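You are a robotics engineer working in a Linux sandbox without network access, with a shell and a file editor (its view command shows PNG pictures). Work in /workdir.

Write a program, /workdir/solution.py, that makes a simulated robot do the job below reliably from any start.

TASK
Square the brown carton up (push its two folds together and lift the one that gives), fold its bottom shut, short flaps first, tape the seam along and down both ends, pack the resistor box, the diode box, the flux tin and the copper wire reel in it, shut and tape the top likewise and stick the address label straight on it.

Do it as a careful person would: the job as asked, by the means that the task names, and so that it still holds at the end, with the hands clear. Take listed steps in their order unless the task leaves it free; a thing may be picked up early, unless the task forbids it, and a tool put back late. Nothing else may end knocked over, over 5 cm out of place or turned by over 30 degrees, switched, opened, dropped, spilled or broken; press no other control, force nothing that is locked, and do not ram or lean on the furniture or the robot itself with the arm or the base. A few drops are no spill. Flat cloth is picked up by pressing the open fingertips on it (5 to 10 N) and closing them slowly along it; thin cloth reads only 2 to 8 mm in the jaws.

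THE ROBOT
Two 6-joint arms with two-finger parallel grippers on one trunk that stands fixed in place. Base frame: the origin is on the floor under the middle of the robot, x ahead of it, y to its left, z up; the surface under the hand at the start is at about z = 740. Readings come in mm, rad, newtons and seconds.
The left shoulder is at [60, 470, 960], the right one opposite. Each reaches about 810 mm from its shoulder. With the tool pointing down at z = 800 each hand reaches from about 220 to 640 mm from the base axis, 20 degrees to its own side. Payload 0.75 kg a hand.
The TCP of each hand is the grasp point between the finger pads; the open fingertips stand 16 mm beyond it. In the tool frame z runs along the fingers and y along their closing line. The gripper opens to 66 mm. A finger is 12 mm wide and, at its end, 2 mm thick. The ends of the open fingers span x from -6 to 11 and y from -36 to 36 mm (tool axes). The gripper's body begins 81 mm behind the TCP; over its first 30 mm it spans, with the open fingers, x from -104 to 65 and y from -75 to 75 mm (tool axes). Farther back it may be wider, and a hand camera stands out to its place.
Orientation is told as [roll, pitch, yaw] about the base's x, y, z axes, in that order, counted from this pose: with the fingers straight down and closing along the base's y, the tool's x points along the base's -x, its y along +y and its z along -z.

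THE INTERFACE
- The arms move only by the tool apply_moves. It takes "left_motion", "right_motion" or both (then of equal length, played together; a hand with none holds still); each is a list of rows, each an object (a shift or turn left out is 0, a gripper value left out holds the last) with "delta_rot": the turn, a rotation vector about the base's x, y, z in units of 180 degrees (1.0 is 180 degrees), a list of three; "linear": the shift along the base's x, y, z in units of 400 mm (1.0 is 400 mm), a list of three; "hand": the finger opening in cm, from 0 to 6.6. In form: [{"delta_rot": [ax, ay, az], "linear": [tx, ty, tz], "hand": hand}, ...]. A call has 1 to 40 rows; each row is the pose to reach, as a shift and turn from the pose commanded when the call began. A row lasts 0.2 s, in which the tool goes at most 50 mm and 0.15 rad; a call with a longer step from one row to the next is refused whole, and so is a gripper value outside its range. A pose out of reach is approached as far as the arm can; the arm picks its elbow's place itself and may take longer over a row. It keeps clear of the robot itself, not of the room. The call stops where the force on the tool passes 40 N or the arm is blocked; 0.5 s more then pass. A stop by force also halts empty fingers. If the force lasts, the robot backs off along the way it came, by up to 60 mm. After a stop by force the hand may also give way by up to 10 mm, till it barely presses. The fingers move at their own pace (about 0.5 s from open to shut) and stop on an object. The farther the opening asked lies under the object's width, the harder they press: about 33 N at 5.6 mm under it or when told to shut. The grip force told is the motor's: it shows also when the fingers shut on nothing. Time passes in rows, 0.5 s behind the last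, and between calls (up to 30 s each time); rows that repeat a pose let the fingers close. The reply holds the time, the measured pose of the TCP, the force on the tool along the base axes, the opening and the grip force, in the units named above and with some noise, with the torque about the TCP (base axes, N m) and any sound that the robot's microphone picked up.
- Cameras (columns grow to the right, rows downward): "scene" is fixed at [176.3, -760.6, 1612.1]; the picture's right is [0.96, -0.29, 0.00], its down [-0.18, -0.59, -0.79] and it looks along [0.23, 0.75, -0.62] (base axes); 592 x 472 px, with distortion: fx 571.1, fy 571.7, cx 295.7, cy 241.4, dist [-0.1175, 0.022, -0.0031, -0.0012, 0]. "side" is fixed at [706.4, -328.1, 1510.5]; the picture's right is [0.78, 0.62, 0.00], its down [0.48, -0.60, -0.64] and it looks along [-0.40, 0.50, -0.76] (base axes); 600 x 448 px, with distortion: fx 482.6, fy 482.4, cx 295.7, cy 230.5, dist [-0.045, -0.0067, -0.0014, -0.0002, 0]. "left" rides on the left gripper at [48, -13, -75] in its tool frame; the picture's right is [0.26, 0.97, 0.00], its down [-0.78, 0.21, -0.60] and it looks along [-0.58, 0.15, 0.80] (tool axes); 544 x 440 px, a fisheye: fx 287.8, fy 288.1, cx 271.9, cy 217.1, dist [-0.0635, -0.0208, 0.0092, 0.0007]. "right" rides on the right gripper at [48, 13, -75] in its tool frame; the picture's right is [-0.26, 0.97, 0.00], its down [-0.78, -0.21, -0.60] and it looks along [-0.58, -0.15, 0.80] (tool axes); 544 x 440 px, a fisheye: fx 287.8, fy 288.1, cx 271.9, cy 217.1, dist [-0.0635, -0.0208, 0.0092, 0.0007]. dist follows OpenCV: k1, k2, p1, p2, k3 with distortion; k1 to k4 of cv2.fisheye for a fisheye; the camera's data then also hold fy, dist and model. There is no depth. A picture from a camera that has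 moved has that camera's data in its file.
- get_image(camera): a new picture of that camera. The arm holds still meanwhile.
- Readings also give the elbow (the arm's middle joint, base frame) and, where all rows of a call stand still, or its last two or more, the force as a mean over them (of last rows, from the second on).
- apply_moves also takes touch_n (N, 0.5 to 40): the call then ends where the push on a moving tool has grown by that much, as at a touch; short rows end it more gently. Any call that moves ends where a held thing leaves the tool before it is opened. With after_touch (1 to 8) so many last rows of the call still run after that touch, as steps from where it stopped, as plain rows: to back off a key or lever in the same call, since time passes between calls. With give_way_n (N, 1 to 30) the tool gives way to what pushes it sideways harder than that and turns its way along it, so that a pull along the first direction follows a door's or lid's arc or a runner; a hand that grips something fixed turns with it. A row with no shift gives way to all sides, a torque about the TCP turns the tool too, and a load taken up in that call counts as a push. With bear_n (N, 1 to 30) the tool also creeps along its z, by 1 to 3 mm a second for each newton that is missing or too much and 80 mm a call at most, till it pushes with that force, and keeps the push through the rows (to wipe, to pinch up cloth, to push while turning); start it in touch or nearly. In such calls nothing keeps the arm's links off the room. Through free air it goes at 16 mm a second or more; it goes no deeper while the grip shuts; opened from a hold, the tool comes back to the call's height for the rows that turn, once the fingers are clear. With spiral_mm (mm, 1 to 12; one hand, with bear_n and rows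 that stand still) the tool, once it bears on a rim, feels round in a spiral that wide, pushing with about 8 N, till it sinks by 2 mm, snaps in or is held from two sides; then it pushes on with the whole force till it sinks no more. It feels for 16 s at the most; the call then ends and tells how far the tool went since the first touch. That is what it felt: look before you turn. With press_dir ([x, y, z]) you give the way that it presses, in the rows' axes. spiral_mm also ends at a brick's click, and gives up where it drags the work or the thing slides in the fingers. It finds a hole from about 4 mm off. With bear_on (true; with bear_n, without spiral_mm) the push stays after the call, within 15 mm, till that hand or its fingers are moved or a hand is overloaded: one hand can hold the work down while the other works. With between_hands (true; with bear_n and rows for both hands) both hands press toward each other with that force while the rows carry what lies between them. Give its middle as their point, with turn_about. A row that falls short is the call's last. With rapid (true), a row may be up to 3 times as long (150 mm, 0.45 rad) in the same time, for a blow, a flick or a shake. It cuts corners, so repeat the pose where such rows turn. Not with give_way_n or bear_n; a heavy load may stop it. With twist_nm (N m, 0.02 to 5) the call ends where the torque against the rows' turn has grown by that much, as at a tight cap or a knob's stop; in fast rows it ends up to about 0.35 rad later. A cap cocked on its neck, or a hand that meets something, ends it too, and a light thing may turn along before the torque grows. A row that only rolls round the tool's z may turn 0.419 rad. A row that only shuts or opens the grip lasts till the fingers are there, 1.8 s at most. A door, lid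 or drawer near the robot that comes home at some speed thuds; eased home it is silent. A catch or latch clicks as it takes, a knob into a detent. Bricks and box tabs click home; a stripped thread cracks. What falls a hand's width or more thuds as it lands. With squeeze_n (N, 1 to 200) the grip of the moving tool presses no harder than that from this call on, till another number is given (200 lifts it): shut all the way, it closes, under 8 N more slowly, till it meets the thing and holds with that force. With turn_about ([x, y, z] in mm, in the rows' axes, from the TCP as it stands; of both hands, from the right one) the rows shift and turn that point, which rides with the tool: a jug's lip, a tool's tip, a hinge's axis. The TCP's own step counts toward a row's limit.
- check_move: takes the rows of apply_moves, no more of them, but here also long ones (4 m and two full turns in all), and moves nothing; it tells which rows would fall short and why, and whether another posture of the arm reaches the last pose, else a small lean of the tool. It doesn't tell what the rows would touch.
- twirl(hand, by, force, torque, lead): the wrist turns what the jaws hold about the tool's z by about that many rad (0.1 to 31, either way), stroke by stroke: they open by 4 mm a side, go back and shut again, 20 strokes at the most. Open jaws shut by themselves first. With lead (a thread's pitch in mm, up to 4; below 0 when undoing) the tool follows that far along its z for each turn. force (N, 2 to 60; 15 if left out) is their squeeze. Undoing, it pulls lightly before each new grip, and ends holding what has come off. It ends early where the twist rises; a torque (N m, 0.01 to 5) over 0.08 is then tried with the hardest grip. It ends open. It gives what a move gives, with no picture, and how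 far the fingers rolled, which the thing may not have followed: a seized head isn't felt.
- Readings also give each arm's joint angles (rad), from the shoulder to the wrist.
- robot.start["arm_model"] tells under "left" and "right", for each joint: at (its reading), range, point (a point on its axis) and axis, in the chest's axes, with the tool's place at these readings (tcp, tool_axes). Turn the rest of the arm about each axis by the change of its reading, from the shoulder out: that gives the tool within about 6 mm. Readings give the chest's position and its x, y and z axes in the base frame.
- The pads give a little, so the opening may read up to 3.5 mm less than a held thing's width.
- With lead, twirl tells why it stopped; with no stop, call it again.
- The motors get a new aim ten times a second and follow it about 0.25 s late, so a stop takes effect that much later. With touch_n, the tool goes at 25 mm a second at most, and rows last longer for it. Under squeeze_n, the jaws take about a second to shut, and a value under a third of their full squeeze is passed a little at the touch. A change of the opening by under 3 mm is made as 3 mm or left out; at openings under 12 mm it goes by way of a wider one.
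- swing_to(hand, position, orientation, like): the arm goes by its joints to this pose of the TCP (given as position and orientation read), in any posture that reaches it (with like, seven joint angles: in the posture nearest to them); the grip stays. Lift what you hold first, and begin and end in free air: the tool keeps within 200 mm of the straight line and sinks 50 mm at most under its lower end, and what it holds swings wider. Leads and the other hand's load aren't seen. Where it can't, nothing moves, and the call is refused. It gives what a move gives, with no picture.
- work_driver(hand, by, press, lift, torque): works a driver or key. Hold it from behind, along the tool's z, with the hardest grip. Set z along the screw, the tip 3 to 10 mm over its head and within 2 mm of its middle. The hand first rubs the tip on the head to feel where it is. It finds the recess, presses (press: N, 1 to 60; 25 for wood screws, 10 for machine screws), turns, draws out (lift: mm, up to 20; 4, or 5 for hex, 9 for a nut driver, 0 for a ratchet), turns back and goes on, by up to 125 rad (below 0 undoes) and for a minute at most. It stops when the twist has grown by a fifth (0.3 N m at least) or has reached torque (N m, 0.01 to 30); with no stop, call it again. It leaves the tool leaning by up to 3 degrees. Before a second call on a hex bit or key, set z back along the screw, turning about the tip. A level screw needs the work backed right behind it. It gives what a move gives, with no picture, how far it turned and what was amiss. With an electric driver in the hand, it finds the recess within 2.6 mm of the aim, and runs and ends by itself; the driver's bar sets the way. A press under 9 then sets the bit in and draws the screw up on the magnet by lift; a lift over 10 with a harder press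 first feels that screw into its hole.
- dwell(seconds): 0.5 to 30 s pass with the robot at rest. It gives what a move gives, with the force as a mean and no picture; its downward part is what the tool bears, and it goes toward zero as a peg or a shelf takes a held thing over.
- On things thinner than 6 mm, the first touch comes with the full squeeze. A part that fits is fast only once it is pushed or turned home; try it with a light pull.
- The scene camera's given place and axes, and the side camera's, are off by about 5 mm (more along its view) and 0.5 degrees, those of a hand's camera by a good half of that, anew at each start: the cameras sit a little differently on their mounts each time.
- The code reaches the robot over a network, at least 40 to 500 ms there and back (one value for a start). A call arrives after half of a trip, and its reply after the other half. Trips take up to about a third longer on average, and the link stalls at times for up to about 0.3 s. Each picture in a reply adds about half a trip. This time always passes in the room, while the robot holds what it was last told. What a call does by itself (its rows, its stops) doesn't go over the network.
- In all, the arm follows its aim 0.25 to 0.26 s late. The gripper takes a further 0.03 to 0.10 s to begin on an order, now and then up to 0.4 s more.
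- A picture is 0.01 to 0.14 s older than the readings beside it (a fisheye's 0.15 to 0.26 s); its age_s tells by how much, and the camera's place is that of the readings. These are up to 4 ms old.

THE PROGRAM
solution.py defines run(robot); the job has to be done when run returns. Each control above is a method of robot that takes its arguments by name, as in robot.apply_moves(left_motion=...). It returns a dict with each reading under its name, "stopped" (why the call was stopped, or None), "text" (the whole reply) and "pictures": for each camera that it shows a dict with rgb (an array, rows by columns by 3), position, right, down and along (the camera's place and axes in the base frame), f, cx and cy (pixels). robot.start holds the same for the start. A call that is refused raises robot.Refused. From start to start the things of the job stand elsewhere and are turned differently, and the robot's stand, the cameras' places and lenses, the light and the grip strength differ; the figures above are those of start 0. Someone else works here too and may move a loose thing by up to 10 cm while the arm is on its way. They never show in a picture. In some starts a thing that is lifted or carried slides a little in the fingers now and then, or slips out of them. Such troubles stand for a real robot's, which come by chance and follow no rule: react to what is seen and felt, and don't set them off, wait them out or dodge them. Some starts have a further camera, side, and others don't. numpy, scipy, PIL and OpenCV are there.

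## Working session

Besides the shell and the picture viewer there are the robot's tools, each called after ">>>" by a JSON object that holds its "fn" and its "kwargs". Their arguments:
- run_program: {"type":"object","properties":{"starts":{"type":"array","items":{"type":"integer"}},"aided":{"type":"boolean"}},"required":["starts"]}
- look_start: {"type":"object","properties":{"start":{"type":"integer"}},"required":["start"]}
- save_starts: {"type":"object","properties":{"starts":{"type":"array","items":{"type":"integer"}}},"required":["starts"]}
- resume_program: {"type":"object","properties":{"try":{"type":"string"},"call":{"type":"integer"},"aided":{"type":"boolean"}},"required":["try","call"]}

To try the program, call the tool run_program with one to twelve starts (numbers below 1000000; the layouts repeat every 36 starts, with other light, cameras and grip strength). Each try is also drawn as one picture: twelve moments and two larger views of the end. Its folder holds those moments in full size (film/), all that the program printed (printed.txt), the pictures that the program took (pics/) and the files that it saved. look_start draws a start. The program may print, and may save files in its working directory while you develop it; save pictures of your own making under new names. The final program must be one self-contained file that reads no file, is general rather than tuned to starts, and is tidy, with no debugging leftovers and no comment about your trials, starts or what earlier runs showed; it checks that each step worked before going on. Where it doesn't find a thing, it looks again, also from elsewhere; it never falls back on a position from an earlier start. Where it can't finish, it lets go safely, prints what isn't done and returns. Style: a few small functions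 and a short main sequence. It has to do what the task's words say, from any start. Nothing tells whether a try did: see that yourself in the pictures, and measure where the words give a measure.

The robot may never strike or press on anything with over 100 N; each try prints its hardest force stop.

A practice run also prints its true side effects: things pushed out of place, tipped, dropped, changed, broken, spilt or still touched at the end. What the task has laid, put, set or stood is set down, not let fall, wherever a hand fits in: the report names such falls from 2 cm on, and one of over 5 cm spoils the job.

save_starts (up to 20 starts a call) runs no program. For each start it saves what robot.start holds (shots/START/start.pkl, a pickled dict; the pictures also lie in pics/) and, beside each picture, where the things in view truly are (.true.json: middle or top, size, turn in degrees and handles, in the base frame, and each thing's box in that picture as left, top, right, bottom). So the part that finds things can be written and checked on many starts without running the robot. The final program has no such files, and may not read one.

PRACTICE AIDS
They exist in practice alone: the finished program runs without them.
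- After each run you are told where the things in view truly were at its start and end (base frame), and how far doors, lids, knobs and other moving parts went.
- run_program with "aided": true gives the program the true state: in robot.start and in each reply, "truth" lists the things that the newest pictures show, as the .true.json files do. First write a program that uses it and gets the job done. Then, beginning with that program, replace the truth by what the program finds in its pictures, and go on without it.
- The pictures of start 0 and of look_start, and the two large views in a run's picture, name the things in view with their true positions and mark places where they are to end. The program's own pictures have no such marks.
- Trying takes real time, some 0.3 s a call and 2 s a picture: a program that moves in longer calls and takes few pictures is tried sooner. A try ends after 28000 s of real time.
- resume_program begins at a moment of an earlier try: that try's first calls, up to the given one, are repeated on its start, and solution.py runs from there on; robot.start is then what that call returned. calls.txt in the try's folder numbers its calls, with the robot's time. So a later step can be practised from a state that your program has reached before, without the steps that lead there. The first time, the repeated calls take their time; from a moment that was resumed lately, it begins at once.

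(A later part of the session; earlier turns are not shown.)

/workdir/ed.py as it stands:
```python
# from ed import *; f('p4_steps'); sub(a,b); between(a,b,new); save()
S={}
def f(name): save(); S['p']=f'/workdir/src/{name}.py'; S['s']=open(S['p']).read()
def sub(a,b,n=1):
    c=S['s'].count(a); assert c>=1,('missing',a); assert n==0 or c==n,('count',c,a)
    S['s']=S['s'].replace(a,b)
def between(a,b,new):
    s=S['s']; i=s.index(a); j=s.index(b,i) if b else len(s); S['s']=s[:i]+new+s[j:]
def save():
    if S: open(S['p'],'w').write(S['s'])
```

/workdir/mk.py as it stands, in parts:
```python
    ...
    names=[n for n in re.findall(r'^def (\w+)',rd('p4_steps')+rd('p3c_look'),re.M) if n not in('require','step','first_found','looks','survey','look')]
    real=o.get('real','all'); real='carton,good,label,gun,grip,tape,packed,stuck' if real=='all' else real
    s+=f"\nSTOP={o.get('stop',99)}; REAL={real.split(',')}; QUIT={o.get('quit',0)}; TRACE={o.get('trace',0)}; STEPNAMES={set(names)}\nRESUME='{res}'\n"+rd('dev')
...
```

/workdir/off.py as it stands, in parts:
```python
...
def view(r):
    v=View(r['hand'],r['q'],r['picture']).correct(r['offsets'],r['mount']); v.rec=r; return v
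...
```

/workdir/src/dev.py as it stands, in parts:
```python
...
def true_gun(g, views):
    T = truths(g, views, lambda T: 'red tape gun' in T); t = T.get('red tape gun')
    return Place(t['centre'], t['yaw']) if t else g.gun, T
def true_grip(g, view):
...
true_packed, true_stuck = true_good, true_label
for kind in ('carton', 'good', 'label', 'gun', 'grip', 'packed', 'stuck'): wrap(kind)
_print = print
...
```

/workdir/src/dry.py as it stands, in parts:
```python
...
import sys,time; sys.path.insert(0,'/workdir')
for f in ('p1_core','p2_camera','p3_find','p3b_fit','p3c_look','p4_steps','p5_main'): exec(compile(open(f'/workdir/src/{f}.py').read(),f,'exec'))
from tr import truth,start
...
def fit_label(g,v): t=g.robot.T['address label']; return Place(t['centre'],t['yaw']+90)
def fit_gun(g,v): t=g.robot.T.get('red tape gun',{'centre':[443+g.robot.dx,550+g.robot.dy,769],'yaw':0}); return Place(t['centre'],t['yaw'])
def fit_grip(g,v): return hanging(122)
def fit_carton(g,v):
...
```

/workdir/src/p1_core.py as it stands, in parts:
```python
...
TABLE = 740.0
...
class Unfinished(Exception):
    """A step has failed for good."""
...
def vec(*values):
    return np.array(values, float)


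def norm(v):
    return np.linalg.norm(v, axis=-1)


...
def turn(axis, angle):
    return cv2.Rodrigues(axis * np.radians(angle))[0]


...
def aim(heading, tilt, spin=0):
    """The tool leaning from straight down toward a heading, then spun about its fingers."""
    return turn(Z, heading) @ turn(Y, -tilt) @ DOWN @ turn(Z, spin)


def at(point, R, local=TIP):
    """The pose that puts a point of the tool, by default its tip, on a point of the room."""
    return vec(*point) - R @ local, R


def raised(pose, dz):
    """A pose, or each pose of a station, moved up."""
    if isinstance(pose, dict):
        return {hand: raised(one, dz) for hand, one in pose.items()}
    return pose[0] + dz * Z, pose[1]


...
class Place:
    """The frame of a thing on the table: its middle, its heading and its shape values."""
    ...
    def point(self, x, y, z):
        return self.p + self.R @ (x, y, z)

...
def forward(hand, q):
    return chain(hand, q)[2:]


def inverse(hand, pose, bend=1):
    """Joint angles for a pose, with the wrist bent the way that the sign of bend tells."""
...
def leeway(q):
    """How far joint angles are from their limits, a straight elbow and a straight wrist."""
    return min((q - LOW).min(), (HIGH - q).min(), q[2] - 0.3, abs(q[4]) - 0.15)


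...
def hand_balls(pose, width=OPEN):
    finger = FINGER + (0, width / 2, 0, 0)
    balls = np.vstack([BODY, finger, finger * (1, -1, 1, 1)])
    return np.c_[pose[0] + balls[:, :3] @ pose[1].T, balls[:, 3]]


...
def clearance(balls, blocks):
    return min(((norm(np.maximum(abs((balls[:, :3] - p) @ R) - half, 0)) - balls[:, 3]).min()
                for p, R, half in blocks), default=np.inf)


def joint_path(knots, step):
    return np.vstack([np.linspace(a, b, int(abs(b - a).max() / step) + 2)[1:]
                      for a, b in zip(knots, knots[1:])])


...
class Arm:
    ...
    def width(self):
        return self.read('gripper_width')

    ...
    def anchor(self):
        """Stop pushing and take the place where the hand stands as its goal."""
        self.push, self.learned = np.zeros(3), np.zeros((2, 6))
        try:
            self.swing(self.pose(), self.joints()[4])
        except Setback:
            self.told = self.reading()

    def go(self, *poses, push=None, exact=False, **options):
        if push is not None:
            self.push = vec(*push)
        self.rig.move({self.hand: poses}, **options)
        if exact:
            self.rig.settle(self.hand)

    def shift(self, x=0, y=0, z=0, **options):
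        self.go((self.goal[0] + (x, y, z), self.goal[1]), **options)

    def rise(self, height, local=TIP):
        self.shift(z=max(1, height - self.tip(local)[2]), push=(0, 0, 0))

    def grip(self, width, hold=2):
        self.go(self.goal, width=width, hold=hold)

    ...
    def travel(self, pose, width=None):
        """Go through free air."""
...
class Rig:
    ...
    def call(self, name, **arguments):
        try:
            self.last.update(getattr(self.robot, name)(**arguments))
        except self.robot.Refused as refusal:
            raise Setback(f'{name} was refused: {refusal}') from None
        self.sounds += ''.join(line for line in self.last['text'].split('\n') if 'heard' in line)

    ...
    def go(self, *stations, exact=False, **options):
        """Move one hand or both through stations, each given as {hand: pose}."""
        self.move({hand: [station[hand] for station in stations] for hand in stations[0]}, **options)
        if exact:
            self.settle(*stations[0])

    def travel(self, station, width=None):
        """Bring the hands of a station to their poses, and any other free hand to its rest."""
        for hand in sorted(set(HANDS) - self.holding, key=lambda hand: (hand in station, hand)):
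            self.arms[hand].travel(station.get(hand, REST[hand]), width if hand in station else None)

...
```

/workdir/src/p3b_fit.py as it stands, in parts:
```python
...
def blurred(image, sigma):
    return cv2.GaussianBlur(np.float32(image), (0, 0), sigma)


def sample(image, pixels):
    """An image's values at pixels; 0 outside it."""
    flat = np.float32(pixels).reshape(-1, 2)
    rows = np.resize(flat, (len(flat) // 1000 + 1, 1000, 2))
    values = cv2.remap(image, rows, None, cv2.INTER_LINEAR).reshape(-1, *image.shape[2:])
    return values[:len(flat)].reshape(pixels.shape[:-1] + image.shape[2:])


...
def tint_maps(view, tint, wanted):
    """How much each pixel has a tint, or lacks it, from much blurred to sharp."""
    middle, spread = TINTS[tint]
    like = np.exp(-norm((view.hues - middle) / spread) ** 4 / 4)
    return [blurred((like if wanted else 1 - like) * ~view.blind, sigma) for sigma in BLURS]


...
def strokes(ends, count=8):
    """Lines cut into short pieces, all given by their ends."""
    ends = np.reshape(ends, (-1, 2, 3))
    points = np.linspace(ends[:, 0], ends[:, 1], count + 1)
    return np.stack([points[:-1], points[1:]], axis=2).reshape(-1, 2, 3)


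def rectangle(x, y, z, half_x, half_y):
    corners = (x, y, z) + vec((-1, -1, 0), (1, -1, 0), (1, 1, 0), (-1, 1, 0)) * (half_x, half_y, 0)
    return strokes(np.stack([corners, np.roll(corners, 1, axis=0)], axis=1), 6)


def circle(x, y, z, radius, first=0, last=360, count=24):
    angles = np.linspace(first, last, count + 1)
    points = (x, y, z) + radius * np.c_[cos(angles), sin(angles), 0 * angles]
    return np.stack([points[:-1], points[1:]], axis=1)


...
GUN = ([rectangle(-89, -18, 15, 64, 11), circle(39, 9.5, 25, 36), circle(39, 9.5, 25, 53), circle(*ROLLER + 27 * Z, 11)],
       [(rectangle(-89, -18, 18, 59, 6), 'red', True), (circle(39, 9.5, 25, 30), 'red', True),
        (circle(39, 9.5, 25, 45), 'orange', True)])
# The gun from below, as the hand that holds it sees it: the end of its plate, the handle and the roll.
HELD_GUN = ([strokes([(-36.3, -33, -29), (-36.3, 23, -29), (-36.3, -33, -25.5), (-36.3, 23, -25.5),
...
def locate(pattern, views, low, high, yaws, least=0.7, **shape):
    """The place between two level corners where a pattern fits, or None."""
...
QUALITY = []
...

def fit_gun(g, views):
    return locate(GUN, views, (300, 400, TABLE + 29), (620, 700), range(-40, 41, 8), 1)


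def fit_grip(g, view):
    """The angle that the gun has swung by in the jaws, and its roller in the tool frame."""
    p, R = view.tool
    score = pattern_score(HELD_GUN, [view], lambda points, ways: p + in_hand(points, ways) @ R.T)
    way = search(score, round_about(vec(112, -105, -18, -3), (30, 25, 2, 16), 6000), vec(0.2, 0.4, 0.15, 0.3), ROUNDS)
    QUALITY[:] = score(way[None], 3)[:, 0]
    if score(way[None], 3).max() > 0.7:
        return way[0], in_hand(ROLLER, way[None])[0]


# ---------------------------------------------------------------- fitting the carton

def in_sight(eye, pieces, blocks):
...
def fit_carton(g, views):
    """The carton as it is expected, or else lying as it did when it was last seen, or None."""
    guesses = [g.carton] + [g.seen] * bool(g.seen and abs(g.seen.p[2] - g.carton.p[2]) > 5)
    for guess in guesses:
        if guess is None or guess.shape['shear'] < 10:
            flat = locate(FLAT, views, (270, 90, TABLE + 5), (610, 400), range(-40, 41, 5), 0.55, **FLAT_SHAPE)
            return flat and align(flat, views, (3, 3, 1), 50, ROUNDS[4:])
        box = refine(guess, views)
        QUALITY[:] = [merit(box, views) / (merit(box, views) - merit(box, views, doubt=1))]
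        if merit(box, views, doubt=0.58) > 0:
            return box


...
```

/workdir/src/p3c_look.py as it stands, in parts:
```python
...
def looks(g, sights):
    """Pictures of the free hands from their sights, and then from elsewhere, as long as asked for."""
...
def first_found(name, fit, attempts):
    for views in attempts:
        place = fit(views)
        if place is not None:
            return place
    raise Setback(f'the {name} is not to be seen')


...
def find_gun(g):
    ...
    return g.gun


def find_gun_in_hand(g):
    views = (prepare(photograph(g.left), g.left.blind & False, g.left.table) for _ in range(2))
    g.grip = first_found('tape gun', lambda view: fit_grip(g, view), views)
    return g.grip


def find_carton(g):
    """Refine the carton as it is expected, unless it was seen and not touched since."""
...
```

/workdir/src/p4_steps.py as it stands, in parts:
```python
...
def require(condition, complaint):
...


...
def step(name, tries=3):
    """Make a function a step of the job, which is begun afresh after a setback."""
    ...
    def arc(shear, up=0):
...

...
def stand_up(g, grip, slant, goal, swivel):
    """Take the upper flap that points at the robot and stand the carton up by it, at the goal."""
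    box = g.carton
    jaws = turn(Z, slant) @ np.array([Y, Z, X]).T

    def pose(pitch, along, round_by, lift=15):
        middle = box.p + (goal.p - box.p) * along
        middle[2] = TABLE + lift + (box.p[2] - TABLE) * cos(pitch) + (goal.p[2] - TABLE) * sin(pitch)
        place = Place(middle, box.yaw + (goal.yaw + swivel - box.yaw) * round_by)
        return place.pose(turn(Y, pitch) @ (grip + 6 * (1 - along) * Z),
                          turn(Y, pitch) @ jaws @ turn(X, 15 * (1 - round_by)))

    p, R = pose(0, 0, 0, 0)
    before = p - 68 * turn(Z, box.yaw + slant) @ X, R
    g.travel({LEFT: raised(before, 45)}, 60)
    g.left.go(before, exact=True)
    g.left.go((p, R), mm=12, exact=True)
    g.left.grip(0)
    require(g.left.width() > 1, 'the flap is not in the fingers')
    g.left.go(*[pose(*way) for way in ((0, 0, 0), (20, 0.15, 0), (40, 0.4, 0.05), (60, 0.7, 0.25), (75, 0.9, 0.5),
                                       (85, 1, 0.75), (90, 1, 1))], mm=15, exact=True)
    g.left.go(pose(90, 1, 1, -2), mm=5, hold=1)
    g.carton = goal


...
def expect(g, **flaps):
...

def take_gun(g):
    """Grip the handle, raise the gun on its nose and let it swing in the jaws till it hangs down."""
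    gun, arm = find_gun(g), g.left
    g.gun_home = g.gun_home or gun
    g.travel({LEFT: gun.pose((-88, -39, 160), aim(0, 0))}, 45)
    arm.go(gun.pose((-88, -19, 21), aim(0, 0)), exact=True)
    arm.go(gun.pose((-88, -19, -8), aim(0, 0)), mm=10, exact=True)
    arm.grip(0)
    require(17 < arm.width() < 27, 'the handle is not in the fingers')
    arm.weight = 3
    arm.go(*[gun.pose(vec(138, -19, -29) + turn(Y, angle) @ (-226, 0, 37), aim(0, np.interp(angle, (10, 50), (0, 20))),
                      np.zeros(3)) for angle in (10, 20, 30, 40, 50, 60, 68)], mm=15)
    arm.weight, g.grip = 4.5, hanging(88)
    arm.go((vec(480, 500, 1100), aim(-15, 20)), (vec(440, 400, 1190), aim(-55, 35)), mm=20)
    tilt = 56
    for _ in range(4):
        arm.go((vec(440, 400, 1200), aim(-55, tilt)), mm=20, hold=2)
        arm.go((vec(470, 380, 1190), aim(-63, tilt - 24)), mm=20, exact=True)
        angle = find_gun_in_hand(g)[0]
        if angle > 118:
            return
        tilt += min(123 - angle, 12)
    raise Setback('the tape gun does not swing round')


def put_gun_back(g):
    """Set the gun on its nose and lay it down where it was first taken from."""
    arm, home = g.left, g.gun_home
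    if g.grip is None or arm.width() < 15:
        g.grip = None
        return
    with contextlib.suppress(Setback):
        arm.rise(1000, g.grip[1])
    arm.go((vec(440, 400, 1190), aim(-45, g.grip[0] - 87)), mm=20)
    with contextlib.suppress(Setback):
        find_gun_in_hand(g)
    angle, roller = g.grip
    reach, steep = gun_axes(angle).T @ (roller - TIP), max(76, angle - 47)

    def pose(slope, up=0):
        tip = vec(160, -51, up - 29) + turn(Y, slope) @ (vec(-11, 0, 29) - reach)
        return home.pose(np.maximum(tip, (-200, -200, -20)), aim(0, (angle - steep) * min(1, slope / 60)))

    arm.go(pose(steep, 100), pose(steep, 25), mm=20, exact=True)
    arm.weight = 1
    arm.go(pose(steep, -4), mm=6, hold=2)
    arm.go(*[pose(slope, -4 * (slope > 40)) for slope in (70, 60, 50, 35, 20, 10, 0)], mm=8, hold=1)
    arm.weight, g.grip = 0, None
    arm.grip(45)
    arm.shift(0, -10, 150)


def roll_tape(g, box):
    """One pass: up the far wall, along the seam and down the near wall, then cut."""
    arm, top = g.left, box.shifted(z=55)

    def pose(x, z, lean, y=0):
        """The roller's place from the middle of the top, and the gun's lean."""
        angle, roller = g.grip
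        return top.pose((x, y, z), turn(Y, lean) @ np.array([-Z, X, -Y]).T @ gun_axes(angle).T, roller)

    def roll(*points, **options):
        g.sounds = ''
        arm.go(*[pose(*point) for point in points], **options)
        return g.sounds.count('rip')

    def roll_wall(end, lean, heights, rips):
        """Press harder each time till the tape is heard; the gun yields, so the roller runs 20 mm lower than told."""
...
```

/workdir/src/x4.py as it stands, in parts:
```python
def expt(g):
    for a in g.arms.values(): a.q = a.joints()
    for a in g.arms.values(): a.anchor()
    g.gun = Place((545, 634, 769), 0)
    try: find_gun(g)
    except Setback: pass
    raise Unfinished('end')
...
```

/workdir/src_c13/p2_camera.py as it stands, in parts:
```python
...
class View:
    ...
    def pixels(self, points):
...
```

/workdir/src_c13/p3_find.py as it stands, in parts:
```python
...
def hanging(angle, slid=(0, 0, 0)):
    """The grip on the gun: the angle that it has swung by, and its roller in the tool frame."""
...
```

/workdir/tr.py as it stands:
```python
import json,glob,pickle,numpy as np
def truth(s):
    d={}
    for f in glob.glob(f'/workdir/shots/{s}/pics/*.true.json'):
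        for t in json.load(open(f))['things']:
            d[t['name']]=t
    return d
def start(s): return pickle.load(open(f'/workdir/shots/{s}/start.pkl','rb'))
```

View /workdir/v/a.png

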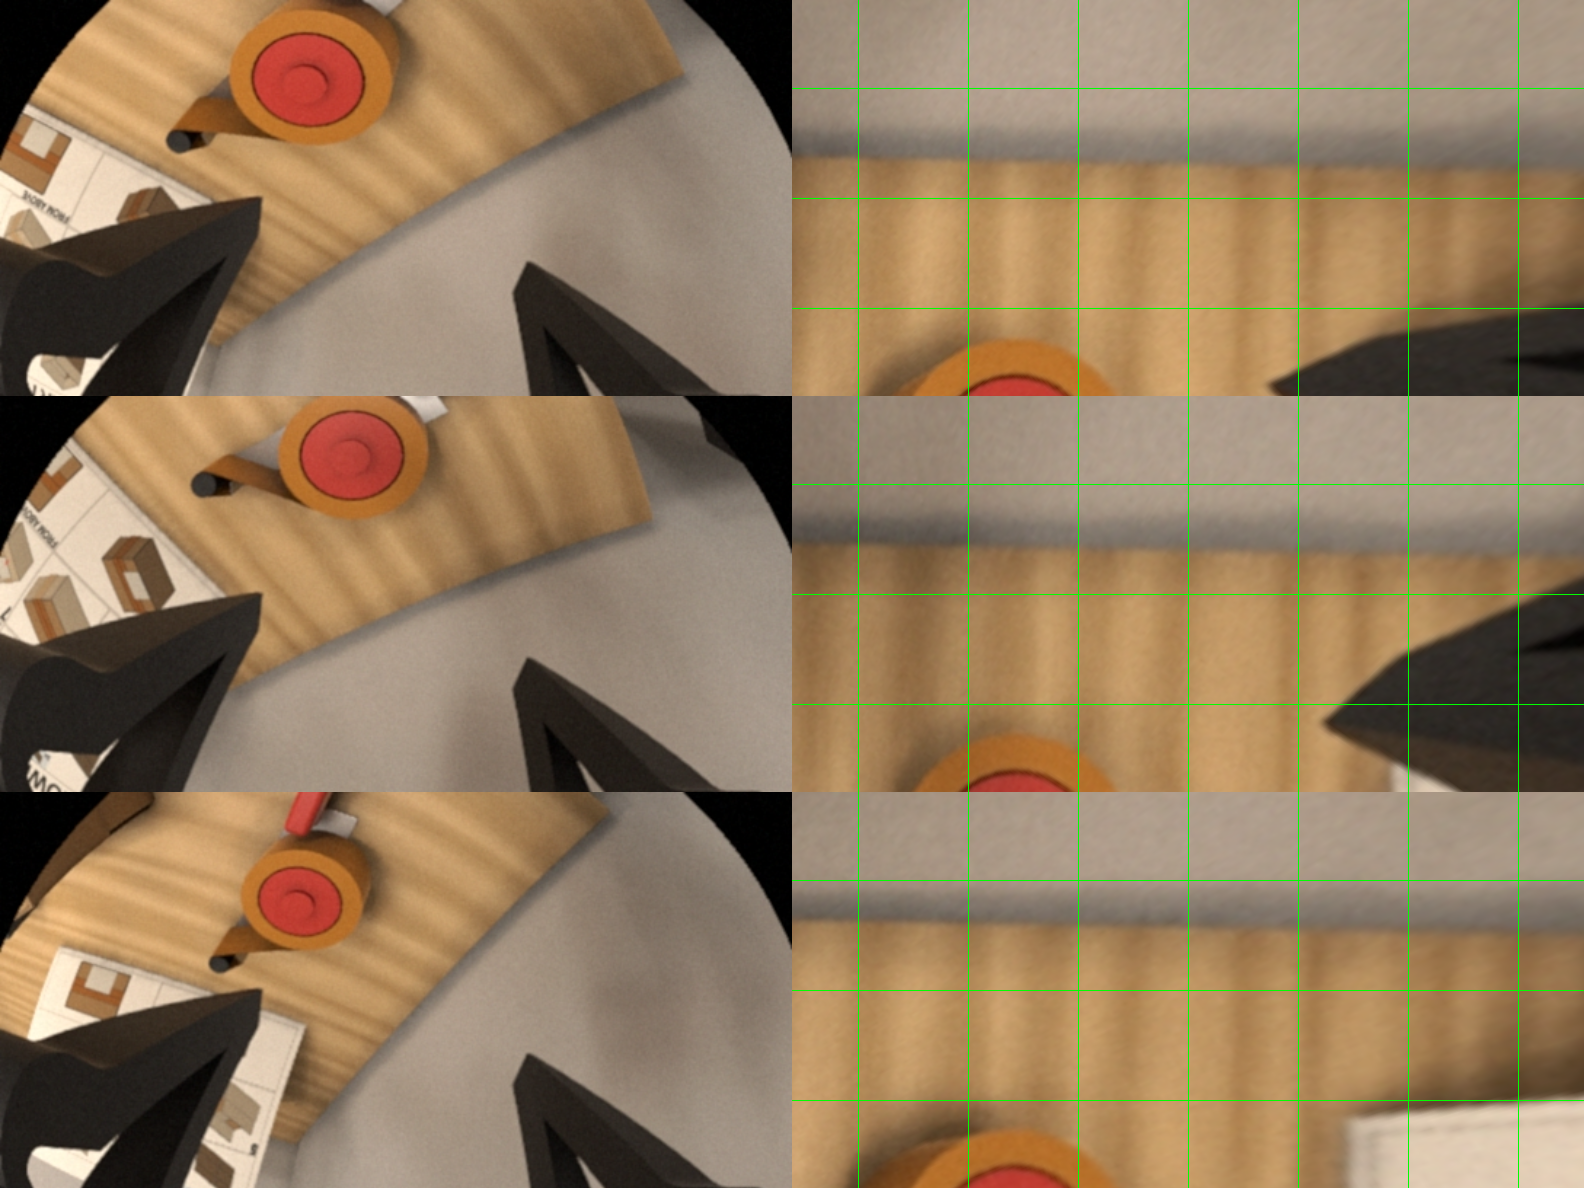

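```bash
cd /workdir; cp -r src src_c14; cat > ed1.py <<'E'
from ed import *
f('p3b_fit')
sub('doubt=0.58','doubt=0.48')
sub('''# The gun from below, as the hand''','''# The gun when it has fallen on its face: the plate hides most of the roll.
UPSET_GUN = ([rectangle(-89, 18, 15, 64, 11), circle(39, -9.5, 23, 53, -160, -20, 10),
              strokes([(-36, 33, 29), (-36, -23, 29)])],
             [(rectangle(-95, 18, 18, 53, 6), 'red', True), (circle(39, -9.5, 23, 45, -140, -40, 8), 'orange', True),
              (circle(39, 15, 29, 15), 'red', False)])
# The gun from below, as the hand''')
between('def fit_gun(g','def fit_grip','''def fit_gun(g, views):
    yaws = range(-120, 121, 10) if g.gun else range(-40, 41, 8)
    return (locate(GUN, views, (300, 380, TABLE + 29), (650, 700), yaws, 1, face=1)
            or locate(UPSET_GUN, views, (300, 380, TABLE + 27), (650, 700), yaws, 0.8, face=-1))


def fit_roll(g, views):
    """The place of the gun's roll, however the gun lies."""
    spots = np.mgrid[280:700:5, 380:720:5, 815:816][..., 0].transpose(1, 2, 0)
    orange = blurred(np.max([sample(tint_maps(view, 'orange', True)[3], view.pixels(spots)) for view in views], 0), 6)
    QUALITY[:] = [orange.max()]
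    if orange.max() > 0.1:
        return Place(spots.reshape(-1, 3)[orange.argmax()], 0)


''')
f('p3c_look')
sub('''def find_gun_in_hand(g):''','''def find_roll(g):
    sights = {LEFT: (g.gun_home.point(20, -50, 0), 430, 15, 0)}
    return first_found('tape gun', lambda views: fit_roll(g, views), looks(g, sights))


def find_gun_in_hand(g):''')
f('p4_steps')
sub('''    find_gun(g)
    find_carton(g)''','''    g.gun_home = find_gun(g)
    find_carton(g)''')
sub('''    g.travel({LEFT: raised(before, 45)}, 60)''','''    g.travel({LEFT: raised(before, 45)}, 60)''')
sub('''        middle = box.p + (goal.p - box.p) * along
''','''        middle = box.p + (goal.p - box.p) * along + Y * np.interp(pitch, (0, 20, 75, 90), (0, 30, 45, 0))
''')
sub('''    """Take the upper flap that points at the robot and stand the carton up by it, at the goal."""''',
'''    """Take the upper flap that points at the robot and stand the carton up by it, clear of the label, at the goal."""''')
between('def take_gun(g):','    tilt = 56','''def gun_arc(gun):
    """The poses that raise the gun on its nose. If it lies on its face, the hand is spun round."""
    face = gun.shape['face']
    return [gun.pose(vec(138, -19 * face, -29) + turn(Y, slope) @ (-226, 0, 37),
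                     aim(0, np.interp(slope, (10, 50), (0, 20)), 90 - 90 * face), np.zeros(3))
            for slope in (0, 10, 20, 30, 40, 50, 60, 68)]


def rake(g, point, way):
    """Bear down on what lies at a point, however high it is, and draw it along."""
    R = aim(-90, -25)
    g.left.travel(at(point - 160 * R[:, 2], R), 0)
    g.left.go(at(point - 70 * R[:, 2], R), exact=True)
    for rows in ([0] * 28, [0] * 10 + list(np.linspace(0, 1, 15))):
        g.call('apply_moves', left_motion=[{'linear': list(way * t / 400)} for t in rows], bear_n=10)
    g.left.anchor()
    g.left.rise(950)


def reach_gun(g):
    """Find the gun. If it has fallen on its edge or against something, rake it to where it can be raised."""
    wall = g.gun_home.p + 190 * Y, np.eye(3), vec(900, 100, 900)
    for x, y in ((0, -1), (0, -1), (-1, 0), (0, 1), (0, -1), (0, 0)):
        with contextlib.suppress(Setback):
            if all(clearance(hand_balls(pose, 45), [wall] + g.blocks) > 0 and leeway(inverse(LEFT, pose)) > 0
                   for pose in gun_arc(find_gun(g))):
                return g.gun
        roll = find_roll(g).p
        way = (g.gun_home.point(40, -50, 0) - roll) * (0.5, 0.5, 0) + vec(x, y, 0) * 45
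        rake(g, np.minimum(roll, g.gun_home.p + (300, 55, 100)), way)
        g.gun = Place(roll + way - 40 * X, 0)
    raise Unfinished('pick the fallen tape gun up')


def take_gun(g):
    """Grip the handle, raise the gun on its nose and let it swing in the jaws till it hangs down."""
    arm, ((p, R), *arc) = g.left, gun_arc(reach_gun(g))
    g.travel({LEFT: (p + (0, -20, 168), R)}, 45)
    arm.go(raised((p, R), 29), exact=True)
    arm.go((p, R), mm=10, exact=True)
    arm.grip(0)
    require(17 < arm.width() < 27, 'the handle is not in the fingers')
    arm.weight = 3
    arm.go(*arc, mm=15)
    arm.weight, g.grip = 4.5, hanging(88)
    turning = joint_path([inverse(LEFT, raised(arc[-1], 50)), inverse(LEFT, (vec(480, 500, 1100), aim(-15, 20)))], 0.3)
    arm.go(raised(arc[-1], 50), *[forward(LEFT, q) for q in turning], (vec(440, 400, 1190), aim(-55, 35)), mm=20)
''')
sub('''    arm.weight, g.grip = 0, None
    arm.grip(45)
    arm.shift(0, -10, 150)
''','''    arm.weight, g.grip = 0, None
    arm.grip(45)
    arm.shift(0, -10, 150)


def is_home(g):
    with contextlib.suppress(Setback):
        gun, home = find_gun(g), g.gun_home
        return gun.shape == home.shape and norm(gun.p - home.p) < 30 and abs(gun.yaw - home.yaw) < 18
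    return False


@step('put the tape gun back')
def return_gun(g):
    put_gun_back(g)
    if not is_home(g):
        take_gun(g)
        put_gun_back(g)
        require(is_home(g), 'it is not where it was')
''')
sub('''    arm, home = g.left, g.gun_home
    if g.grip is None''','''    arm, home = g.left, g.gun_home
    if g.grip is None''')
sub('''    put_gun_back(g)
    expect(g)
    require(not len(untaped''','''    return_gun(g)
    expect(g)
    require(not len(untaped''')
sub('''        arm.rise(1000, g.grip[1])
''','''        arm.rise(1000, g.grip[1])
    g.gun = home
''')
f('dev')
sub('''    return Place(t['centre'], t['yaw']) if t else g.gun, T''','''    return t and Place(t['centre'], t['yaw'], tilt=t['tilt']), T
true_roll = true_gun''')
sub("'grip', 'packed', 'stuck')","'grip', 'packed', 'stuck', 'roll')")
f('dry')
sub("return Place(t['centre'],t['yaw'])\ndef fit_grip","return Place(t['centre'],t['yaw'],face=1)\ndef fit_grip")
save()
E
python3 ed1.py; sed -i "s/packed,stuck'/packed,stuck,roll'/" mk.py; python3 src/dry.py "24,23,17" x 2>&1 | tail -40
```

```text
24  r 359,74 >359,-1,-30 RAKE d l  d 467,33 >471,6,-30square the carton up: a fingertip slides over its fold
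square the carton up: a fingertip slides over its fold
square the carton up: a fingertip slides over its fold
Not done: square the carton up, and all that comes after it.
  calls 212 pics 21 t 369 cpu 4
      clear_table/park/pick : lfeeder 8
      clear_table/park/set_down : lfeeder 0
      clear_table/park/draw_out/slide : lfeeder -1
      square_up/cage_folds : ltable 0, rtable -9, rgoods -19
      withdraw/release : llim 9, lwall -22, ltable 8, rgoods 3
23  r 306,105 >367,-15,-30  d 409,62 >290,13,-90square the carton up: a fingertip slides over its fold
square the carton up: a fingertip slides over its fold
square the carton up: a fingertip slides over its fold
Not done: square the carton up, and all that comes after it.
  calls 196 pics 19 t 346 cpu 3
      square_up/cage_folds : ltable 0, rtable -9, rfeeder 6, rgoods -19
      withdraw/release : lwall -62, ltable 7, rgoods 2
      square_up/find_carton/<genexpr>/travel : lwall -5
17  r 407,38 >392,-32,-30  d 493,31 >490,3,0square the carton up: a fingertip slides over its fold
square the carton up: a fingertip slides over its fold
square the carton up: a fingertip slides over its fold
Not done: square the carton up, and all that comes after it.
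  calls 206 pics 19 t 346 cpu 3
      square_up/cage_folds : ltable 0, rtable -9, rgoods -18
      withdraw/release : lwall -60, ltable 7, rgoods 2
      square_up/find_carton/<genexpr>/travel : lwall -3
```

```bash
cd /workdir && ls && wc -l src/*.py && cat src/p5_main.py
```

```text
an1.py
an10.py
an2.py
an3.py
an4.py
an5.py
an6.py
an7.py
an8.py
an9.py
ba1.pkl
ba13.pkl
ba6.pkl
bb1.pkl
bb13.pkl
bb6.pkl
both.sh
cal6.pkl
calib.py
cam.py
chk.py
d.sh
e1.py
e10.py
e11.py
e12.py
e13.py
e14.py
e15.py
e16.py
e17.py
e18.py
e19.py
e2.py
e20.py
e21.py
e22.py
e23.py
e24.py
e25.py
e26.py
e27.py
e28.py
e29.py
e3.py
e30.py
e31.py
e32.py
e33.py
e34.py
e4.py
e5.py
e6.py
e7.py
e8.py
e9.py
ed.py
ed1.py
geo.py
lab.py
last.py
lay.py
mk.py
mk.sh
mont.py
off.py
pics
runs
shots
solution.py
src
src_094
src_c13
src_c14
start0
t1.py
t10.py
t11.py
t12.py
t13.py
t14.py
t15.py
t16.py
t17.py
t18.py
t19.py
t2.py
t20.py
t21.py
t22.py
t23.py
t24.py
t25.py
t26.py
t27.py
t28.py
t29.py
t3.py
t30.py
t31.py
t32.py
t33.py
t4.py
t5.py
t6.py
t7.py
t8.py
t9.py
tr.py
up.py
v
work.py
   170 src/dev.py
    99 src/dry.py
   420 src/p1_core.py
   102 src/p2_camera.py
    77 src/p3_find.py
   329 src/p3b_fit.py
   119 src/p3c_look.py
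   912 src/p4_steps.py
    19 src/p5_main.py
    13 src/x1.py
     8 src/x2.py
    40 src/x3.py
     8 src/x4.py
  2316 total


# ---------------------------------------------------------------- the job

JOB = (calibrate, clear_table, square_up, stand_on_top, push_shorts_singly, shut, tip_over, stand_on_bottom,
       pack_all, shut, stick_label)


def run(robot):
    g = Rig(robot)
    try:
        for arm in g.arms.values():
            arm.anchor()
        for stage in JOB:
            stage(g)
        g.travel({})
    except (Setback, Unfinished) as what:
        withdraw(g)
        print(f'Not done: {what}, and all that comes after it.')
```

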